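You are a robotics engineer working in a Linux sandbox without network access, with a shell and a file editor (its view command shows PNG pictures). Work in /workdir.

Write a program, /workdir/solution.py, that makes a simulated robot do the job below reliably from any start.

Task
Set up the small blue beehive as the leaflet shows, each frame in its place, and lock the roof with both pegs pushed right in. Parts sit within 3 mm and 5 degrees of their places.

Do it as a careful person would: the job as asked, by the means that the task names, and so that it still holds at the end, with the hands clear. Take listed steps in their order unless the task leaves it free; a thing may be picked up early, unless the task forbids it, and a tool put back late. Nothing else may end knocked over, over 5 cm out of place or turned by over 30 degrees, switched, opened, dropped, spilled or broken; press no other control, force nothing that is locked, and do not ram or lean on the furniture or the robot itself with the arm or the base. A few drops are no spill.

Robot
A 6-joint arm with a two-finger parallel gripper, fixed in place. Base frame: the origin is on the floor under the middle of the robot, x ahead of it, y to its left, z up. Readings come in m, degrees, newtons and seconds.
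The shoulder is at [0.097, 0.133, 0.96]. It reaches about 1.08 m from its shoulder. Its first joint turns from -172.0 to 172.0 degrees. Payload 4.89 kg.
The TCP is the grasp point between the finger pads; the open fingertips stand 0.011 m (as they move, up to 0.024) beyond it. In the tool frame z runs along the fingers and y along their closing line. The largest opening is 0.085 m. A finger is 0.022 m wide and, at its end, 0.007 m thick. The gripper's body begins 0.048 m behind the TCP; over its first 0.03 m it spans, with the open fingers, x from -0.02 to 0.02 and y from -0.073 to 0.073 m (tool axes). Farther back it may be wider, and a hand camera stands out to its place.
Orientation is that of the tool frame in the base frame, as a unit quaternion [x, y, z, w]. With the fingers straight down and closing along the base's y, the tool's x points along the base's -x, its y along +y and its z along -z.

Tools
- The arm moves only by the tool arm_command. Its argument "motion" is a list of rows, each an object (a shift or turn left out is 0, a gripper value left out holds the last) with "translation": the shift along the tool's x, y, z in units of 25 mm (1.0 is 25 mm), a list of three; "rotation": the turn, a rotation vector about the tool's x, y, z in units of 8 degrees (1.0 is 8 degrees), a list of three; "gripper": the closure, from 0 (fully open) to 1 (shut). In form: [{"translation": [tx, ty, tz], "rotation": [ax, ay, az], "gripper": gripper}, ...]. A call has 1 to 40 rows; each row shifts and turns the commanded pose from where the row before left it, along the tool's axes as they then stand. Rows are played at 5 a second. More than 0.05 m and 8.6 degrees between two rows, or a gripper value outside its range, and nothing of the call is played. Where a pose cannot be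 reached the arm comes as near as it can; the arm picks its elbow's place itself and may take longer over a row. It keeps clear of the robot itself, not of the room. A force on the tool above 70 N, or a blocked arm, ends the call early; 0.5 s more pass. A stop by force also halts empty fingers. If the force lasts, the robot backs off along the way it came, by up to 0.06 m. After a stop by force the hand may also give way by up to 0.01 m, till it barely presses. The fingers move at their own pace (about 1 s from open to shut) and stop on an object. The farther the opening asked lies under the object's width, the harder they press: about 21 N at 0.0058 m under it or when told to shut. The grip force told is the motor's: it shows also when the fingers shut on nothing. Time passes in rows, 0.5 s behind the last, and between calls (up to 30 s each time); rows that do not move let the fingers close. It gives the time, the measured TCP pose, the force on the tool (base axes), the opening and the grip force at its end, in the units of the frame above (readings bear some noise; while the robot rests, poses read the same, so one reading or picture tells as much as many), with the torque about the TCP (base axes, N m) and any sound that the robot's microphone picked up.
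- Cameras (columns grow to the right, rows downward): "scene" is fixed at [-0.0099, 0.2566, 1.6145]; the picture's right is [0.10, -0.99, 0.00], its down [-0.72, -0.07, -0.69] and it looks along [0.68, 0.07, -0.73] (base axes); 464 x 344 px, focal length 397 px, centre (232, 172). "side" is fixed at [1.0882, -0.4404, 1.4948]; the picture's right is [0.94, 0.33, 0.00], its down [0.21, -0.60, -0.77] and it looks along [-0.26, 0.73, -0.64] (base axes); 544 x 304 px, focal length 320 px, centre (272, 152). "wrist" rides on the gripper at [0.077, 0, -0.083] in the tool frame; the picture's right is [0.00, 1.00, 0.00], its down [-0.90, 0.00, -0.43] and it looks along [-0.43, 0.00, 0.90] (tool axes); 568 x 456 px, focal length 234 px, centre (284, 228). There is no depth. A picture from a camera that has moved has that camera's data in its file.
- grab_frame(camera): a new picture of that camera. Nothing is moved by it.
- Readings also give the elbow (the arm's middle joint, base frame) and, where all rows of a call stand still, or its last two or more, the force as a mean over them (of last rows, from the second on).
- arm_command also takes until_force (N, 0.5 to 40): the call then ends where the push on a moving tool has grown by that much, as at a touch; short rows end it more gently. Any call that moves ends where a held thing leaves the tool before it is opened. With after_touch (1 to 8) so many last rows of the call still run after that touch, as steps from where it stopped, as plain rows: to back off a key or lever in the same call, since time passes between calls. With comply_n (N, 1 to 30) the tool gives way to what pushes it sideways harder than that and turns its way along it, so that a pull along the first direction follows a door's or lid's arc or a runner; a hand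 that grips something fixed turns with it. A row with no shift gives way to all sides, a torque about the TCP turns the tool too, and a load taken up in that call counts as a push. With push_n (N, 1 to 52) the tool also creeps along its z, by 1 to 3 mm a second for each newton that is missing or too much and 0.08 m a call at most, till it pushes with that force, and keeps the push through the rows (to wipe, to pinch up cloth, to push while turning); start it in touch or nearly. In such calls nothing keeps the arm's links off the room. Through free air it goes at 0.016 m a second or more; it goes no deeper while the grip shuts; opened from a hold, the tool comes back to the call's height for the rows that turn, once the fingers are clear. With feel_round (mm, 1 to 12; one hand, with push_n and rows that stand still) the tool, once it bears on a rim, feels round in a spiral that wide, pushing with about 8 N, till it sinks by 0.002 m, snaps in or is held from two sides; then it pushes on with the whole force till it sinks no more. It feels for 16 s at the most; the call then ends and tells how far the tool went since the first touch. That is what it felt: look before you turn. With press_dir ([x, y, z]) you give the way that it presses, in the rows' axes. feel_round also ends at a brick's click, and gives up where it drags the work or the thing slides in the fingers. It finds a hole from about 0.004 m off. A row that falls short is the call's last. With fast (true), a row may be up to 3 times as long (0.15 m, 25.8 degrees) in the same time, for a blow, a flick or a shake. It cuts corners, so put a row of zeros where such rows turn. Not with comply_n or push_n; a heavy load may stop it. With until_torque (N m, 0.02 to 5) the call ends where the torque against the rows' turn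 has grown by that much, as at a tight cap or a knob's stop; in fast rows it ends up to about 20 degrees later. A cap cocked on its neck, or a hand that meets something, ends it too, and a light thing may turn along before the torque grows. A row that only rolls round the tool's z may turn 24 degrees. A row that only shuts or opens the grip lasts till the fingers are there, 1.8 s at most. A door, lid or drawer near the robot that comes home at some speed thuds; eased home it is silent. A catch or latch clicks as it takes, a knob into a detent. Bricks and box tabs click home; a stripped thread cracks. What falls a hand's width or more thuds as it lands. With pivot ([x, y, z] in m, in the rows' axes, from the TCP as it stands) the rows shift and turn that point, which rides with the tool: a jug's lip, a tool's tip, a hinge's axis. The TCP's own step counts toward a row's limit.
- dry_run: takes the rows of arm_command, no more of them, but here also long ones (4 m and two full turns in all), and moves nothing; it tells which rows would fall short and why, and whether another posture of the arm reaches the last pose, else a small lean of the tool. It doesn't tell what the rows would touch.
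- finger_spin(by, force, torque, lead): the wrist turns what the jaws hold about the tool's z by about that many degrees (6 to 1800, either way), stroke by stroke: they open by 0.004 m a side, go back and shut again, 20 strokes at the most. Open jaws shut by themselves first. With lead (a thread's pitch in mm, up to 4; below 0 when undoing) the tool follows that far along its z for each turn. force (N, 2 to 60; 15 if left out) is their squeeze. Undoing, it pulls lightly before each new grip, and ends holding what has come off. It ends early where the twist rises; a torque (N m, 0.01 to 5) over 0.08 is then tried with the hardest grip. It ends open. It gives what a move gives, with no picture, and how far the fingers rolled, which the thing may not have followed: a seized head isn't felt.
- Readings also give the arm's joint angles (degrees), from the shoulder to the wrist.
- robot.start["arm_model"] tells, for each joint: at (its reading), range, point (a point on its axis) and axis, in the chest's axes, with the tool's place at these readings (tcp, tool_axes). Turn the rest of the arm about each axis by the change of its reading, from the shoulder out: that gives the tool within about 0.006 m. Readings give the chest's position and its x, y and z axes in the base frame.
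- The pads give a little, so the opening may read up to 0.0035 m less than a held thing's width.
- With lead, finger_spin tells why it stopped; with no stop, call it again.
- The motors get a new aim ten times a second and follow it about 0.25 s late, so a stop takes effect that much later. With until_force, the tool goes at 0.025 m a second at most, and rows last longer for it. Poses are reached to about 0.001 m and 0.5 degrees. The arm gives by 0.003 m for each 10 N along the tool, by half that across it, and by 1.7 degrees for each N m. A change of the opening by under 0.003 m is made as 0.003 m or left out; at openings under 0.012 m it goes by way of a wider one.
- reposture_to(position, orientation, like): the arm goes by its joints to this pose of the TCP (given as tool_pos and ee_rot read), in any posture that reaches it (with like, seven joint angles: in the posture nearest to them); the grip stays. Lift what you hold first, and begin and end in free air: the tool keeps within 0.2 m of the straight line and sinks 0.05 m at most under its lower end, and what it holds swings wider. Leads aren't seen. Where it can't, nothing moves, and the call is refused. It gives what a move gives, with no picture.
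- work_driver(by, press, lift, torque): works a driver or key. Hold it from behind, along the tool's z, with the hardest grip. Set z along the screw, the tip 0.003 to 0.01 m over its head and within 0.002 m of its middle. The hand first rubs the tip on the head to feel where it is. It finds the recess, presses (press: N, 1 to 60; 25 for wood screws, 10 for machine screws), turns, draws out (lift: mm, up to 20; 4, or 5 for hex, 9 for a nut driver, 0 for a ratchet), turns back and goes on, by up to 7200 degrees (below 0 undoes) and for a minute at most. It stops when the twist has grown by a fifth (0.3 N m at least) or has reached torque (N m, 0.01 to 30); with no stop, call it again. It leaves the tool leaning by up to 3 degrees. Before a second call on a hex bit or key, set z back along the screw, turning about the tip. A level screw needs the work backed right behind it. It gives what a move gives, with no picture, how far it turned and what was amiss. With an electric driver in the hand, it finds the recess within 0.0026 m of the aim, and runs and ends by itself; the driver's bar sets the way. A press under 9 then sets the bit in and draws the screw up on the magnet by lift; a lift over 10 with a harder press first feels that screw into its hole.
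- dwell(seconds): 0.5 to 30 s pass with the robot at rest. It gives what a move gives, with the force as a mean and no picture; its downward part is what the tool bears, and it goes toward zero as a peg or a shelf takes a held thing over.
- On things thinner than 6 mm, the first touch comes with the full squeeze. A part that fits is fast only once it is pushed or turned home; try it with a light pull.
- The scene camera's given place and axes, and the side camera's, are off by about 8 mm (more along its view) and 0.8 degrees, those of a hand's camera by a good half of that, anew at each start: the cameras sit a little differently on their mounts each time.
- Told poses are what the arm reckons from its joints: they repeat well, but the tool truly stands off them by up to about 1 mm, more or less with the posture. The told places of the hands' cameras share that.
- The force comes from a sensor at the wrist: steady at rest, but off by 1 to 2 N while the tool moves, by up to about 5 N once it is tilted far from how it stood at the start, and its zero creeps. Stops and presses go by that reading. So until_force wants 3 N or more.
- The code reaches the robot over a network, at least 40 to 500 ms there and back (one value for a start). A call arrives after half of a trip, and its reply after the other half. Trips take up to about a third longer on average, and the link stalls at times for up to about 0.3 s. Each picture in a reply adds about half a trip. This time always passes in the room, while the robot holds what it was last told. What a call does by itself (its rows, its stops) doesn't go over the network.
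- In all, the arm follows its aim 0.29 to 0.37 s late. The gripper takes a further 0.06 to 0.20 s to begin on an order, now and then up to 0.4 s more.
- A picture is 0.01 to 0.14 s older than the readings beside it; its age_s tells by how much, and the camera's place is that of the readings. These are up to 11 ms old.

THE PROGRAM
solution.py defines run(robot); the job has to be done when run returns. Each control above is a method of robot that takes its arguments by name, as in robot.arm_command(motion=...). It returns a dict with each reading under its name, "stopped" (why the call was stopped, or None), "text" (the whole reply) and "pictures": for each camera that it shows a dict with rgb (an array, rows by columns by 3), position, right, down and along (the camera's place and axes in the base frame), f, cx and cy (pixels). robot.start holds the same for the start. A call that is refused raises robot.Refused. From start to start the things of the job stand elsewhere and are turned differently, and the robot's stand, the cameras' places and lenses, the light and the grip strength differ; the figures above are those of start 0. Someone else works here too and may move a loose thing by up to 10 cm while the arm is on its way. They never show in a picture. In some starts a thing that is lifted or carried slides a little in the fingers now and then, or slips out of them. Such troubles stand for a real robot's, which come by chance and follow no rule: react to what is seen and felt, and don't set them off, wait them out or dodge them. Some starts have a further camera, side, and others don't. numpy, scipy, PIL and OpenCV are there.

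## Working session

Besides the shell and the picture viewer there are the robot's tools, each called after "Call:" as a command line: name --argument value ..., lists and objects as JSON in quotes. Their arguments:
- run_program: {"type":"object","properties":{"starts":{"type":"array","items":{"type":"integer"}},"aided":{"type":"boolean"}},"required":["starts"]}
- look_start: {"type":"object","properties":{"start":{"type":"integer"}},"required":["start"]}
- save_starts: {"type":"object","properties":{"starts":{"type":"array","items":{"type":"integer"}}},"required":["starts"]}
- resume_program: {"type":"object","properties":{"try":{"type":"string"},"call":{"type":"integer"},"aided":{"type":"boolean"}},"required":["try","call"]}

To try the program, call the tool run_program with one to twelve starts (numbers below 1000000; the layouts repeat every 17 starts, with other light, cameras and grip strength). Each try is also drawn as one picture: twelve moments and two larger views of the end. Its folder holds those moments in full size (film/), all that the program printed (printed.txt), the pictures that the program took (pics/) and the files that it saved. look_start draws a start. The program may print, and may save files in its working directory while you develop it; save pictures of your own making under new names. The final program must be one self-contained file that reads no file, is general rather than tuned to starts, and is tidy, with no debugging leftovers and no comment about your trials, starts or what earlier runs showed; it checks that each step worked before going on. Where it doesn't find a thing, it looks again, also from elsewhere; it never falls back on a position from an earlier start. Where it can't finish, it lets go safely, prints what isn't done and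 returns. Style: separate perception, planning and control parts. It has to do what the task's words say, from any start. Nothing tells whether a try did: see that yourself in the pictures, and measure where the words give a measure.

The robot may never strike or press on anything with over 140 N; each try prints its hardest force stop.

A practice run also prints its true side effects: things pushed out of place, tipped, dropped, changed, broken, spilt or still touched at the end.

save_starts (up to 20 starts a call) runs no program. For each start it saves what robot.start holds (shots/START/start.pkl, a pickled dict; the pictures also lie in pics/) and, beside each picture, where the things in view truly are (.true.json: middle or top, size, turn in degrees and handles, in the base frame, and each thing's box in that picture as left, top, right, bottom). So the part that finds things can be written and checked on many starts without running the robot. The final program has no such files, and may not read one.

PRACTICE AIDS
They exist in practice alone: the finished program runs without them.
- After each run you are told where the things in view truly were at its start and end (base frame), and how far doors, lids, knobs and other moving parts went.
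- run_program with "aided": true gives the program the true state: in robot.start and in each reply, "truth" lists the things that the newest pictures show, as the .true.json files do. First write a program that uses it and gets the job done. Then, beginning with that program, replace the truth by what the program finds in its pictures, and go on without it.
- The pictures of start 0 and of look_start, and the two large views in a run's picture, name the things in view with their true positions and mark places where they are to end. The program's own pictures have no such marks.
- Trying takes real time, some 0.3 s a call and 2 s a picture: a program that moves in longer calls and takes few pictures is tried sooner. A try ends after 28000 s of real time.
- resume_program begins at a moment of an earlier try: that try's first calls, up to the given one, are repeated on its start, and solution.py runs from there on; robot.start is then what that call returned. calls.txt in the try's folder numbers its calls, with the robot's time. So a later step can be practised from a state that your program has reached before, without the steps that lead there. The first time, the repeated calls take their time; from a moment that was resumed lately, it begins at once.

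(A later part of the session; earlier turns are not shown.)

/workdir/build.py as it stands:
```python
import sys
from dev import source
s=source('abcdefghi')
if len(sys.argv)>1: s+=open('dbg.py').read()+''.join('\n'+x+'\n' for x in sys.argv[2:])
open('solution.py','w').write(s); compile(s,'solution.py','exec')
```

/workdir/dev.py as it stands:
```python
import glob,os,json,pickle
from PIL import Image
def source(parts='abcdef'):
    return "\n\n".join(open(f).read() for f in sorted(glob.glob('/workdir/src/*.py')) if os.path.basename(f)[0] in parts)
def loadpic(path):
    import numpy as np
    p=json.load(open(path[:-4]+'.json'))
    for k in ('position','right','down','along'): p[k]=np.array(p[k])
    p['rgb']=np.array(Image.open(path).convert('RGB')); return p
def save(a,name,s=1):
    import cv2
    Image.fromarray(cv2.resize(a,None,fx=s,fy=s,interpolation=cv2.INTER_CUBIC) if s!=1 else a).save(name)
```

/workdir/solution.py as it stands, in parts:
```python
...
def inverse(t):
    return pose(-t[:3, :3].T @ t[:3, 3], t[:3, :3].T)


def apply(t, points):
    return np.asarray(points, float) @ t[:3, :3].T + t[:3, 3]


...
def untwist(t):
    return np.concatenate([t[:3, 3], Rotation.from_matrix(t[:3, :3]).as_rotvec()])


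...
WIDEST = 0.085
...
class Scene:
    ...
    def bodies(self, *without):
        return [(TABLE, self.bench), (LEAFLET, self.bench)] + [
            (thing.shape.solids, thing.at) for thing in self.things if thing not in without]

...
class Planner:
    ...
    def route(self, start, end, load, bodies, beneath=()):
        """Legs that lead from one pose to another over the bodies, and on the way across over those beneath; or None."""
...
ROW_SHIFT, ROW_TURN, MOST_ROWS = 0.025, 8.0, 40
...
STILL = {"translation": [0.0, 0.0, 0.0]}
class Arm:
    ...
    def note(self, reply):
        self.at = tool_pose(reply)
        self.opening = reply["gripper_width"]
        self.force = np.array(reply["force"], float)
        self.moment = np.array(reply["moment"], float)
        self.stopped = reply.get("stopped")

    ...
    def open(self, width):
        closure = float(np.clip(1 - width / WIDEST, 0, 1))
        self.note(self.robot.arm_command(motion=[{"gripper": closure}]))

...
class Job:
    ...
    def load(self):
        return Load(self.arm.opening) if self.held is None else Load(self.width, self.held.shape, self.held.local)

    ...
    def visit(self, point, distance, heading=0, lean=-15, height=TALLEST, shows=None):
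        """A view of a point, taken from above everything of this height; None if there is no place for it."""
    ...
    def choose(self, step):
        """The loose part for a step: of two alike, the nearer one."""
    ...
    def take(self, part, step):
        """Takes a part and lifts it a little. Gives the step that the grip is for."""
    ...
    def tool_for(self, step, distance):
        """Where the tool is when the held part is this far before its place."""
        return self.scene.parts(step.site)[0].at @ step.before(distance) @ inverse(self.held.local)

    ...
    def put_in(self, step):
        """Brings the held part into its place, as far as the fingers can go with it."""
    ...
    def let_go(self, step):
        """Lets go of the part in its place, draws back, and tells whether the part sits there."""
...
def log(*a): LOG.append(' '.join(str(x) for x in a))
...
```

View /workdir/v/a.png

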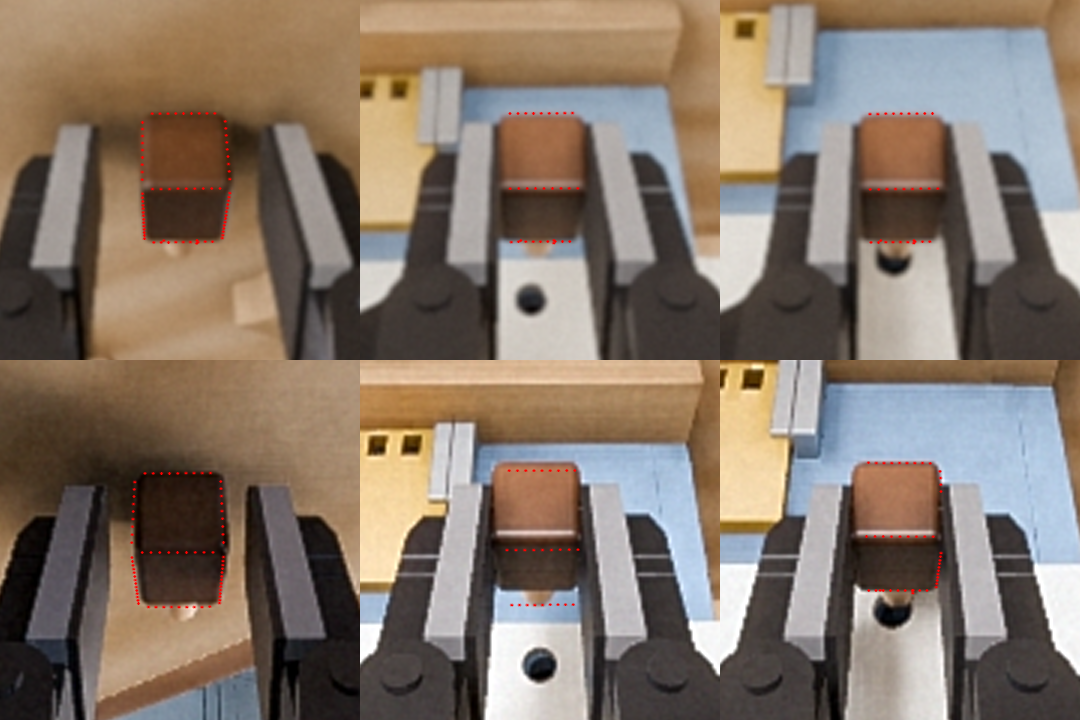

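```bash
cd /workdir && cat > drop0.py <<'EOF'

# ---- drop statistics (development only)
import random
RNG=random.Random()
def _carry(self,step):
    k=self.steps.index(step)
    RNG.seed(int(self.start['pictures']['wrist']['rgb'].sum())+k)
    if k==11: return
    try:
        part=self.choose(step)
        target=self.take(part,step)
        if k in (2,4,6) and not (k==6 and RNG.random()<0.3):
            self.put_in(target); self.let_go(target); step.part=part; return
        legs=self.planner.route(self.arm.at,self.tool_for(target,target.stops[0]),self.load(),self.scene.bodies(self.held))
        poses=[]
        for leg in legs:
            shares=np.linspace(0,1,int(max(leg.length/0.02,leg.angle/4))+3)[1:]
            poses+=[leg.along(s*s*(3-2*s)) for s in shares]
        n=RNG.randint(min(8,len(poses)-1),min(len(poses)-1,30))
        path=[self.arm.aim,*poses[:n+3]]
        rows=[{"translation":(s[:3]/ROW_SHIFT).tolist(),"rotation":(np.degrees(s[3:])/ROW_TURN).tolist()} for s in (untwist(inverse(a)@b) for a,b in zip(path,path[1:]))]
        rows[n]['gripper']=float(1-(self.width+0.008)/WIDEST)
        self.arm.note(self.arm.robot.arm_command(motion=rows+[STILL]*2)); self.arm.aim=self.arm.at
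        where=part.middle; self.held=None; self.scene.things.remove(part); first=len(VIEWS)
        self.arm.open(0.085)
        where[2]=self.scene.bench[2,3]+0.05
        for offset,heading in (((0,0),0),((-0.06,0.04),70),((0.06,0.04),-70),((0,-0.08),0)):
            self.visit(where+self.scene.bench[:3,:2]@offset,0.27,heading,height=0.17)
        log('DROP',step.kind,'row',n,'of',len(poses),'at',*(apply(inverse(self.scene.bench),where)*1000).round(0),'views',first,len(VIEWS))
        step.part=part
    except Exception as e:
        log('!! err',repr(e))
        if self.held is not None:
            self.arm.open(self.width+0.006); self.scene.things.remove(self.held); self.held=None
Job.carry_out=_carry
Job.search=lambda *a:None
Job.push_home=lambda *a:True
EOF
python build.py d && cat drop0.py >> solution.py
```

```text
(no output)
```

Call:
run_program --starts '[0,3,6,7,17,19,25,28]' --aided true

```text
start 0: the program ran to its end; ended at 385 s after 168 calls; force stops 0; side effects: none; picture: runs/016_start0/film.png
truly, at the start (base frame, m): red-marked honey frame middle [0.501, 0.623, 0.806], turned -45.0 degrees; pale wax frame middle [0.599, 0.525, 0.806], turned -45.0 degrees; pale wax frame middle [0.469, 0.656, 0.806], turned -45.0 degrees; red-marked honey frame middle [0.566, 0.558, 0.806], turned -45.0 degrees; frame feeder middle [0.534, 0.591, 0.806], turned -45.0 degrees; entrance gate middle [0.819, 0.065, 0.778], turned -45.0 degrees; crown board middle [0.414, 0.463, 0.766], turned -45.0 degrees; queen cage middle [1.015, 0.016, 0.747], turned 150.0 degrees; cork bung middle [0.79, 0.028, 0.763], turned 105.0 degrees; hive roof middle [0.914, 0.248, 0.811], turned 51.0 degrees; roof peg middle [0.62, 0.25, 0.76],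 turned -121.0 degrees; roof peg middle [0.651, 0.18, 0.76], turned 79.0 degrees
truly, at the end (base frame, m): red-marked honey frame middle [0.733, 0.349, 0.819], turned -45.0 degrees; pale wax frame middle [0.609, 0.512, 0.762], turned -41.0 degrees; pale wax frame middle [0.706, 0.375, 0.819], turned -45.0 degrees; red-marked honey frame middle [0.656, 0.426, 0.819], turned -45.0 degrees; frame feeder middle [0.807, 0.299, 0.875], turned 135.0 degrees; entrance gate middle [0.819, 0.065, 0.778], turned -45.0 degrees; crown board middle [0.827, 0.299, 0.898], turned -46.0 degrees; queen cage middle [1.015, 0.016, 0.747], turned 150.0 degrees; cork bung middle [0.79, 0.028, 0.763], turned 105.0 degrees; hive roof middle [0.914, 0.248, 0.811], turned 51.0 degrees; roof peg middle [0.62, 0.25, 0.76], turned -121.0 degrees; roof peg middle [0.651, 0.18, 0.76], turned 79.0 degrees; hive body middle [0.696, 0.363, 0.81], turned -45.0 degrees; hive board middle [0.668, 0.336, 0.791], turned -45.0 degrees
steps done 6 real 487s cpu 31s

start 3: the program ran to its end; ended at 389 s after 178 calls; force stops 0; side effects: none; picture: runs/016_start3/film.png
truly, at the start (base frame, m): red-marked honey frame middle [0.36, 0.552, 0.806], turned -45.0 degrees; pale wax frame middle [0.457, 0.455, 0.806], turned -45.0 degrees; pale wax frame middle [0.327, 0.585, 0.806], turned -45.0 degrees; red-marked honey frame middle [0.425, 0.487, 0.806], turned -45.0 degrees; frame feeder middle [0.392, 0.52, 0.806], turned -45.0 degrees; entrance gate middle [0.677, -0.006, 0.778], turned -45.0 degrees; crown board middle [0.272, 0.392, 0.766], turned -45.0 degrees; queen cage middle [0.692, -0.125, 0.779], turned -104.0 degrees; cork bung middle [0.584, 0.01,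 0.763], turned 77.0 degrees; hive roof middle [0.842, 0.156, 0.811], turned 88.0 degrees; roof peg middle [0.535, 0.142, 0.76], turned 29.0 degrees; roof peg middle [0.579, 0.063, 0.76], turned -45.0 degrees; hive body middle [0.554, 0.292, 0.81], turned -45.0 degrees; hive board middle [0.527, 0.265, 0.791], turned -45.0 degrees
truly, at the end (base frame, m): red-marked honey frame middle [0.36, 0.552, 0.806], turned -45.0 degrees; pale wax frame middle [0.453, 0.46, 0.806], turned -44.0 degrees; pale wax frame middle [0.413, 0.508, 0.857], turned -50.0 degrees; red-marked honey frame middle [0.474, 0.443, 0.806], turned -45.0 degrees; frame feeder middle [0.392, 0.52, 0.806], turned -46.0 degrees; entrance gate middle [0.514, 0.255, 0.803], turned -45.0 degrees; crown board middle [0.567, 0.303, 0.877], turned -45.0 degrees; queen cage middle [0.752, -0.144, 0.747], turned -174.0 degrees; cork bung middle [0.615, 0.124, 0.763], turned 101.0 degrees; hive roof middle [0.844, 0.158, 0.811], turned 87.0 degrees; roof peg middle [0.535, 0.142, 0.76], turned 29.0 degrees; roof peg middle [0.579, 0.063, 0.76], turned -45.0 degrees; hive body middle [0.554, 0.292, 0.81], turned -45.0 degrees; hive board middle [0.527, 0.265, 0.791], turned -45.0 degrees
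steps done 7 real 469s cpu 30s

start 6: the program ran to its end; ended at 423 s after 187 calls; force stops 0; side effects: none; picture: runs/016_start6/film.png
truly, at the start (base frame, m): red-marked honey frame middle [0.431, 0.552, 0.806], turned -45.0 degrees; pale wax frame middle [0.528, 0.455, 0.806], turned -45.0 degrees; pale wax frame middle [0.398, 0.585, 0.806], turned -45.0 degrees; red-marked honey frame middle [0.496, 0.487, 0.806], turned -45.0 degrees; frame feeder middle [0.463, 0.52, 0.806], turned -45.0 degrees; entrance gate middle [0.748, -0.006, 0.778], turned -45.0 degrees; crown board middle [0.301, 0.385, 0.766], turned 135.0 degrees; queen cage middle [0.851, -0.053, 0.779], turned 77.0 degrees; cork bung middle [0.686, -0.045, 0.763], turned 93.0 degrees; hive roof middle [0.906, 0.135, 0.811], turned -168.0 degrees; roof peg middle [0.566, 0.08, 0.76], turned 94.0 degrees; roof peg middle [0.617, 0.029, 0.76], turned -122.0 degrees
truly, at the end (base frame, m): red-marked honey frame middle [0.662, 0.278, 0.819], turned -45.0 degrees; pale wax frame middle [0.561, 0.427, 0.795], turned -45.0 degrees; pale wax frame middle [0.637, 0.304, 0.819], turned -45.0 degrees; red-marked honey frame middle [0.585, 0.354, 0.819], turned -45.0 degrees; frame feeder middle [0.53, 0.449, 0.844], turned 104.0 degrees; entrance gate middle [0.749, -0.006, 0.778], turned -45.0 degrees; crown board middle [0.296, 0.393, 0.766], turned 131.0 degrees; queen cage middle [0.851, -0.053, 0.779], turned 77.0 degrees; cork bung middle [0.686, -0.045, 0.763], turned 93.0 degrees; hive roof middle [0.883, 0.154, 0.811], turned -158.0 degrees; roof peg middle [0.566, 0.08, 0.76], turned 94.0 degrees; roof peg middle [0.617, 0.029, 0.76], turned -122.0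 degrees; hive body middle [0.625, 0.292, 0.81], turned -45.0 degrees; hive board middle [0.597, 0.265, 0.791], turned -45.0 degrees
steps done 8 real 499s cpu 30s

start 7: the program ran to its end; ended at 345 s after 152 calls; force stops 0; side effects: none; picture: runs/016_start7/film.png
truly, at the start (base frame, m): red-marked honey frame middle [0.36, 0.694, 0.806], turned -45.0 degrees; pale wax frame middle [0.457, 0.596, 0.806], turned -45.0 degrees; pale wax frame middle [0.327, 0.726, 0.806], turned -45.0 degrees; red-marked honey frame middle [0.425, 0.629, 0.806], turned -45.0 degrees; frame feeder middle [0.392, 0.661, 0.806], turned -45.0 degrees; entrance gate middle [0.677, 0.136, 0.778], turned -45.0 degrees; crown board middle [0.189, 0.609, 0.766], turned -40.0 degrees; queen cage middle [0.655, 0.052, 0.779], turned 104.0 degrees; cork bung middle [0.622, 0.12, 0.763], turned 146.0 degrees; hive roof middle [0.852, 0.302, 0.811], turned 148.0 degrees; roof peg middle [0.547, 0.236, 0.76], turned -45.0 degrees; roof peg middle [0.595, 0.225, 0.76], turned -87.0 degrees; hive body middle [0.554, 0.434, 0.81], turned -45.0 degrees
truly, at the end (base frame, m): red-marked honey frame middle [0.36, 0.694, 0.806], turned -45.0 degrees; pale wax frame middle [0.451, 0.601, 0.806], turned -45.0 degrees; pale wax frame middle [0.501, 0.578, 0.863], turned -45.0 degrees; red-marked honey frame middle [0.476, 0.558, 0.796], turned -23.0 degrees; frame feeder middle [0.575, 0.424, 0.806], turned -162.0 degrees; entrance gate middle [0.591, 0.266, 0.756], turned 125.0 degrees; crown board middle [0.557, 0.452, 0.889], turned -45.0 degrees; queen cage middle [0.655, 0.052, 0.779], turned 104.0 degrees; cork bung middle [0.622, 0.12, 0.763], turned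 146.0 degrees; hive roof middle [0.851, 0.177, 0.808], turned -151.0 degrees; roof peg middle [0.547, 0.236, 0.76], turned -45.0 degrees; roof peg middle [0.595, 0.224, 0.76], turned -88.0 degrees; hive body middle [0.554, 0.434, 0.81], turned -45.0 degrees; hive board middle [0.527, 0.407, 0.791], turned -45.0 degrees
steps done 6 real 420s cpu 28s

start 17: the program ran to its end; ended at 405 s after 162 calls; force stops 0; side effects: none; picture: runs/016_start17/film.png
truly, at the start (base frame, m): red-marked honey frame middle [0.501, 0.623, 0.806], turned -45.0 degrees; pale wax frame middle [0.599, 0.525, 0.806], turned -45.0 degrees; pale wax frame middle [0.469, 0.656, 0.806], turned -45.0 degrees; red-marked honey frame middle [0.566, 0.558, 0.806], turned -45.0 degrees; frame feeder middle [0.534, 0.591, 0.806], turned -45.0 degrees; entrance gate middle [0.819, 0.065, 0.778], turned -45.0 degrees; crown board middle [0.414, 0.463, 0.766], turned -45.0 degrees; queen cage middle [1.015, 0.016, 0.747], turned 150.0 degrees; cork bung middle [0.79, 0.028, 0.763], turned 105.0 degrees; hive roof middle [0.914, 0.248, 0.811], turned 51.0 degrees; roof peg middle [0.62, 0.25, 0.76], turned -121.0 degrees; roof peg middle [0.651, 0.18, 0.76], turned 79.0 degrees
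truly, at the end (base frame, m): red-marked honey frame middle [0.732, 0.348, 0.819], turned -45.0 degrees; pale wax frame middle [0.599, 0.525, 0.806], turned -45.0 degrees; pale wax frame middle [0.469, 0.656, 0.806], turned -45.0 degrees; red-marked honey frame middle [0.64, 0.509, 0.807], turned -58.0 degrees; frame feeder middle [0.582, 0.54, 0.853], turned -45.0 degrees; entrance gate middle [0.756, 0.196, 0.778], turned -46.0 degrees; crown board middle [0.679, 0.389, 0.882], turned -45.0 degrees; queen cage middle [1.041, -0.03, 0.747], turned 137.0 degrees; cork bung middle [0.79, 0.028, 0.763], turned 105.0 degrees; hive roof middle [1.012, 0.101, 0.804], turned 39.0 degrees; roof peg middle [0.62, 0.25, 0.76], turned -121.0 degrees; roof peg middle [0.651, 0.18, 0.76], turned 79.0 degrees; hive body middle [0.695, 0.363, 0.81], turned -45.0 degrees; hive board middle [0.668, 0.336, 0.791], turned -45.0 degrees
steps done 6 real 440s cpu 29s

start 19: the program ran to its end; ended at 407 s after 188 calls; force stops 0; side effects: hv frame3 was dropped, not set down; hv feeder was dropped, not set down; hv roof was dropped, not set down; picture: runs/016_start19/film.png
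truly, at the start (base frame, m): red-marked honey frame middle [0.501, 0.623, 0.806], turned -45.0 degrees; pale wax frame middle [0.599, 0.525, 0.806], turned -45.0 degrees; pale wax frame middle [0.469, 0.656, 0.806], turned -45.0 degrees; red-marked honey frame middle [0.566, 0.558, 0.806], turned -45.0 degrees; frame feeder middle [0.534, 0.591, 0.806], turned -45.0 degrees; entrance gate middle [0.819, 0.065, 0.778], turned -45.0 degrees; crown board middle [0.328, 0.506, 0.766], turned -43.0 degrees; queen cage middle [0.909, 0.039, 0.779], turned -35.0 degrees; cork bung middle [0.774, 0.108, 0.763], turned 136.0 degrees; hive roof middle [0.911, 0.254, 0.811], turned -143.0 degrees; roof peg middle [0.628, 0.173, 0.76], turned 93.0 degrees; roof peg middle [0.739, 0.144, 0.76], turned 3.0 degrees; hive body middle [0.695, 0.363, 0.81], turned -45.0 degrees; hive board middle [0.668, 0.336, 0.791], turned -45.0 degrees
truly, at the end (base frame, m): red-marked honey frame middle [0.733, 0.349, 0.819], turned -45.0 degrees; pale wax frame middle [0.602, 0.521, 0.806], turned -42.0 degrees; pale wax frame middle [0.707, 0.375, 0.819], turned -45.0 degrees; red-marked honey frame middle [0.657, 0.426, 0.827], turned -43.0 degrees; frame feeder middle [0.548, 0.575, 0.811], turned -45.0 degrees; entrance gate middle [0.656, 0.324, 0.803], turned -45.0 degrees; crown board middle [0.373, 0.495, 0.766], turned -43.0 degrees; queen cage middle [0.909, 0.039, 0.779], turned -35.0 degrees; cork bung middle [0.774, 0.108, 0.763], turned 136.0 degrees; hive roof middle [0.89, 0.266, 0.811], turned -136.0 degrees; roof peg middle [0.628, 0.173, 0.76], turned 93.0 degrees; roof peg middle [0.739, 0.144, 0.76], turned 3.0 degrees; hive body middle [0.695, 0.363, 0.81],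 turned -45.0 degrees; hive board middle [0.668, 0.336, 0.791], turned -45.0 degrees
steps done 8 real 474s cpu 30s

start 25: the program ran to its end; ended at 450 s after 192 calls; force stops 0; side effects: none; picture: runs/016_start25/film.png
truly, at the start (base frame, m): red-marked honey frame middle [0.325, 0.588, 0.806], turned -45.0 degrees; pale wax frame middle [0.422, 0.49, 0.806], turned -45.0 degrees; pale wax frame middle [0.292, 0.62, 0.806], turned -45.0 degrees; red-marked honey frame middle [0.39, 0.523, 0.806], turned -45.0 degrees; frame feeder middle [0.357, 0.555, 0.806], turned -45.0 degrees; entrance gate middle [0.642, 0.03, 0.778], turned -45.0 degrees; crown board middle [0.233, 0.453, 0.766], turned -32.0 degrees; queen cage middle [0.591, 0.143, 0.779], turned 6.0 degrees; cork bung middle [0.58, 0.057, 0.763], turned -45.0 degrees; hive roof middle [0.8, 0.168, 0.811], turned 51.0 degrees; roof peg middle [0.465, 0.139, 0.76], turned -120.0 degrees; roof peg middle [0.532, 0.068, 0.76], turned 148.0 degrees
truly, at the end (base frame, m): red-marked honey frame middle [0.325, 0.588, 0.806], turned -45.0 degrees; pale wax frame middle [0.418, 0.494, 0.806], turned -43.0 degrees; pale wax frame middle [0.505, 0.365, 0.819], turned -45.0 degrees; red-marked honey frame middle [0.427, 0.437, 0.795], turned -24.0 degrees; frame feeder middle [0.461, 0.477, 0.851], turned -38.0 degrees; entrance gate middle [0.429, 0.269, 0.763], turned -44.0 degrees; crown board middle [0.531, 0.339, 0.877], turned -45.0 degrees; queen cage middle [0.468, 0.37, 0.881], turned 139.0 degrees; cork bung middle [0.593, 0.215, 0.763], turned -18.0 degrees; hive roof middle [0.801, 0.168, 0.811], turned 52.0 degrees; roof peg middle [0.465, 0.139, 0.76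], turned -120.0 degrees; roof peg middle [0.532, 0.068, 0.76], turned 148.0 degrees; hive body middle [0.519, 0.328, 0.81], turned -45.0 degrees; hive board middle [0.491, 0.301, 0.791], turned -45.0 degrees
steps done 8 real 479s cpu 32s

start 28: the program ran to its end; ended at 583 s after 231 calls; force stops 0; side effects: hv roof was dropped, not set down; hv frame3 was dropped, not set down; hv feeder was dropped, not set down; picture: runs/016_start28/film.png
truly, at the start (base frame, m): red-marked honey frame middle [0.431, 0.764, 0.806], turned -45.0 degrees; pale wax frame middle [0.528, 0.667, 0.806], turned -45.0 degrees; pale wax frame middle [0.398, 0.797, 0.806], turned -45.0 degrees; red-marked honey frame middle [0.496, 0.699, 0.806], turned -45.0 degrees; frame feeder middle [0.463, 0.732, 0.806], turned -45.0 degrees; entrance gate middle [0.748, 0.206, 0.778], turned -45.0 degrees; crown board middle [0.351, 0.634, 0.766], turned 138.0 degrees; queen cage middle [0.843, 0.059, 0.747], turned 129.0 degrees; cork bung middle [0.718, 0.141, 0.763], turned -148.0 degrees; hive roof middle [0.894, 0.361, 0.811], turned 137.0 degrees; roof peg middle [0.565, 0.332, 0.76], turned 10.0 degrees; roof peg middle [0.722, 0.362, 0.76], turned -14.0 degrees; hive body middle [0.625, 0.505, 0.81], turned -45.0 degrees; hive board middle [0.598, 0.477, 0.791], turned -45.0 degrees
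truly, at the end (base frame, m): red-marked honey frame middle [0.663, 0.491, 0.819], turned -45.0 degrees; pale wax frame middle [0.554, 0.647, 0.792], turned -45.0 degrees; pale wax frame middle [0.638, 0.516, 0.819], turned -45.0 degrees; red-marked honey frame middle [0.586, 0.567, 0.819], turned -45.0 degrees; frame feeder middle [0.485, 0.715, 0.81], turned -45.0 degrees; entrance gate middle [0.556, 0.424, 0.763], turned 6.0 degrees; crown board middle [0.637, 0.516, 0.877], turned -45.0 degrees; queen cage middle [0.862, 0.196, 0.76], turned 13.0 degrees; cork bung middle [0.713, 0.284, 0.763], turned 87.0 degrees; hive roof middle [0.851, 0.353, 0.819], turned 138.0 degrees; roof peg middle [0.565, 0.332, 0.76], turned 10.0 degrees; roof peg middle [0.722, 0.363, 0.76], turned -14.0 degrees; hive body middle [0.625, 0.505, 0.81], turned -45.0 degrees; hive board middle [0.598, 0.477, 0.791], turned -45.0 degrees
steps done 10 real 571s cpu 33s
```

```bash
cd /workdir; ls; wc -l src/*.py; cat build.py; cat dbg.py; cat drop0.py
```

```text
base_explore.py
build.py
c1.py
cal10.pkl
cap1.py
capture_base.py
d0.py
d1.py
d2.py
d3.py
dbg.py
dev.py
drop0.py
exp1.py
exp2.py
fake.py
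g1.py
g2.py
g3.py
h1.pkl
h1.py
lay.py
lg.sh
m0.py
m1.py
m10.py
m2.py
m3.py
m4.py
m5.py
m6.py
m7.py
m8.py
m9.py
old_b.py
pics
runs
s1.py
shots
solution.py
src
src_014
start0
t.py
t1.py
t2.py
t3.py
tools.py
v
   270 src/a_geometry.py
   157 src/b_shapes.py
   305 src/c_vision.py
   427 src/d_detect.py
    86 src/e_kinematics.py
   139 src/f_clearance.py
   207 src/g_grips.py
    85 src/h_control.py
   380 src/i_job.py
  2056 total
import sys
from dev import source
s=source('abcdefghi')
if len(sys.argv)>1: s+=open('dbg.py').read()+''.join('\n'+x+'\n' for x in sys.argv[2:])
open('solution.py','w').write(s); compile(s,'solution.py','exec')


# ---- development wrapper (not part of the final program)
import pickle, time, traceback
LOG=[]; VIEWS=[]; TRUTH={}
def log(*a): LOG.append(' '.join(str(x) for x in a))
def s6(t):
    d=untwist(t); return '['+' '.join('%.1f'%x for x in np.r_[d[:3]*1000,np.degrees(d[3:])])+']'
class Spy:
    def __init__(self,robot): self.r=robot; self.start=robot.start; self.n=0; self.clock=0; self.last=None
    def __getattr__(self,name):
        def call(**k):
            r=getattr(self.r,name)(**k); self.n+=1; self.last=r; self.clock=r.get('clock',self.clock)
            if name=='arm_command' and (r.get('stopped') or 'sound' in r or 'heard' in r.get('text','')):
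                log(f'   #{self.n} stopped={r.get("stopped")} F={np.round(r["force"],1)} M={np.round(r["moment"],2)} w={r["gripper_width"]}',{k:r[k] for k in r if 'sound' in k or 'heard' in k})
            return r
        return call
def wrap_method(cls,name,before=None,after=None):
    f=getattr(cls,name)
    def g(self,*a,**k):
        c=before(self,*a,**k) if before else None
        r=f(self,*a,**k)
        if after: after(self,c,r,*a,**k)
        return r
    setattr(cls,name,g)
LASTFIT=[]
_fit=fit
def fit(*a,**k):
    r=_fit(*a,**k)
    if isinstance(r,Fit): LASTFIT.append(r)
    return r
def fits_text():
    t=' '.join(f'{f.support:.2f}/{f.count}' for f in LASTFIT[:9]); LASTFIT.clear(); return t
def _look(self,c,v):
    v.number=len(VIEWS)
    things=[(t.kind,t.at) for t in JOB.scene.things] if JOB.scene else []
    VIEWS.append(dict(pic=self.robot.last['pictures']['wrist'],tool=v.tool,opening=v.opening,mount=self.mount,truth=self.robot.last.get('truth'),things=things,call=self.robot.n,tag=''))
wrap_method(Arm,'look',after=_look)
def _pre(self,thing,*a,**k): LASTFIT.clear(); return thing.at
def _vn(v): return [x.number for x in v] if isinstance(v,list) else v.number
for _n in ('track','track_held','track_placed'):
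    wrap_method(Scene,_n,_pre,lambda self,c,r,thing,v,*a,_n=_n: log(f'   {_n} {thing.kind} v{_vn(v)} {r if not isinstance(r,np.ndarray) else "firm" if r is a[0] else "SLID "+s6(inverse(a[0])@r)} d={s6(inverse(c)@thing.at)}',fits_text()))
wrap_method(Scene,'gone',_pre,lambda self,c,r,thing,v: log(f'   gone {thing.kind} v{v.number}',fits_text()) if r else None)
wrap_method(Scene,'add_parts',lambda self,*a: list(self.things),lambda self,c,r,*a: log('   found',[(t.kind,s6(inverse(self.bench)@t.at)) for t in self.things if t not in c],'missing',self.missing()))
wrap_method(Arm,'feel',after=lambda self,c,r,end,*a,**k: log(f'   #{self.robot.n} feel {r} left={s6(inverse(self.at)@end)} F={self.force.round(1)} M={self.moment.round(2)}'))
wrap_method(Arm,'follow',after=lambda self,c,r,legs,*a: log(f'   #{self.robot.n} follow {r} left={s6(inverse(self.at)@legs[-1].along(1))}') if not r or VERBOSE else None)
wrap_method(Arm,'trim',after=lambda self,c,r,end,axis: log(f'   #{self.robot.n} trim left={s6(inverse(self.at)@end)}'))
wrap_method(Arm,'shut',after=lambda self,c,r: log(f'   #{self.robot.n} shut {self.opening*1000:.1f}'))
wrap_method(Job,'carry_out',before=lambda self,step: log(f'== {step.name} #{self.arm.robot.n} t={self.arm.robot.clock:.0f}'))
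wrap_method(Handling,'plan',after=lambda self,c,r,part,step,scene: log('   plan',None if r[0] is None else f'{r[1].name} cost {r[0].cost:.1f} w{r[0].grip.width*1000:.0f} open{r[0].opening*1000:.0f} at {s6(inverse(scene.bench)@part.at)}'))
wrap_method(Job,'let_go',before=lambda self,step: self.held,after=lambda self,c,r,step: log(f'   let_go {r} off={s6(inverse(self.scene.parts(step.site)[0].at@step.place)@c.at)}'))
_print=print
def print(*a):
    log('!!',*a)
    if not str(a[0]).startswith('done'): _print(*a)
VERBOSE=False
def run(robot):
    global JOB
    JOB=Job(Spy(robot)); t=time.time()
    try: JOB.run()
    except Exception: print(traceback.format_exc()[-900:])
    _print('steps done',sum(s.part is not None for s in JOB.steps),'real %.0fs cpu %.0fs'%(time.time()-t,time.process_time()))
    open('log.txt','w').write('\n'.join(LOG)+'\n')
    pickle.dump(dict(views=VIEWS,hive=JOB.scene.bench,mount=JOB.arm.mount),open('views.pkl','wb'))
wrap_method(Job,'recover',before=lambda self: log(f'   recover held={self.held and self.held.kind} tool',s6(inverse(self.scene.bench)@self.arm.at@inverse(hand_pose((0,0,0),90)))))

# ---- drop statistics (development only)
import random
RNG=random.Random()
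def _carry(self,step):
    k=self.steps.index(step)
    RNG.seed(int(self.start['pictures']['wrist']['rgb'].sum())+k)
    if k==11: return
    try:
        part=self.choose(step)
        target=self.take(part,step)
        if k in (2,4,6) and not (k==6 and RNG.random()<0.3):
            self.put_in(target); self.let_go(target); step.part=part; return
        legs=self.planner.route(self.arm.at,self.tool_for(target,target.stops[0]),self.load(),self.scene.bodies(self.held))
        poses=[]
        for leg in legs:
            shares=np.linspace(0,1,int(max(leg.length/0.02,leg.angle/4))+3)[1:]
            poses+=[leg.along(s*s*(3-2*s)) for s in shares]
        n=RNG.randint(min(8,len(poses)-1),min(len(poses)-1,30))
        path=[self.arm.aim,*poses[:n+3]]
        rows=[{"translation":(s[:3]/ROW_SHIFT).tolist(),"rotation":(np.degrees(s[3:])/ROW_TURN).tolist()} for s in (untwist(inverse(a)@b) for a,b in zip(path,path[1:]))]
        rows[n]['gripper']=float(1-(self.width+0.008)/WIDEST)
        self.arm.note(self.arm.robot.arm_command(motion=rows+[STILL]*2)); self.arm.aim=self.arm.at
        where=part.middle; self.held=None; self.scene.things.remove(part); first=len(VIEWS)
        self.arm.open(0.085)
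        where[2]=self.scene.bench[2,3]+0.05
        for offset,heading in (((0,0),0),((-0.06,0.04),70),((0.06,0.04),-70),((0,-0.08),0)):
            self.visit(where+self.scene.bench[:3,:2]@offset,0.27,heading,height=0.17)
        log('DROP',step.kind,'row',n,'of',len(poses),'at',*(apply(inverse(self.scene.bench),where)*1000).round(0),'views',first,len(VIEWS))
        step.part=part
    except Exception as e:
        log('!! err',repr(e))
        if self.held is not None:
            self.arm.open(self.width+0.006); self.scene.things.remove(self.held); self.held=None
Job.carry_out=_carry
Job.search=lambda *a:None
Job.push_home=lambda *a:True
```

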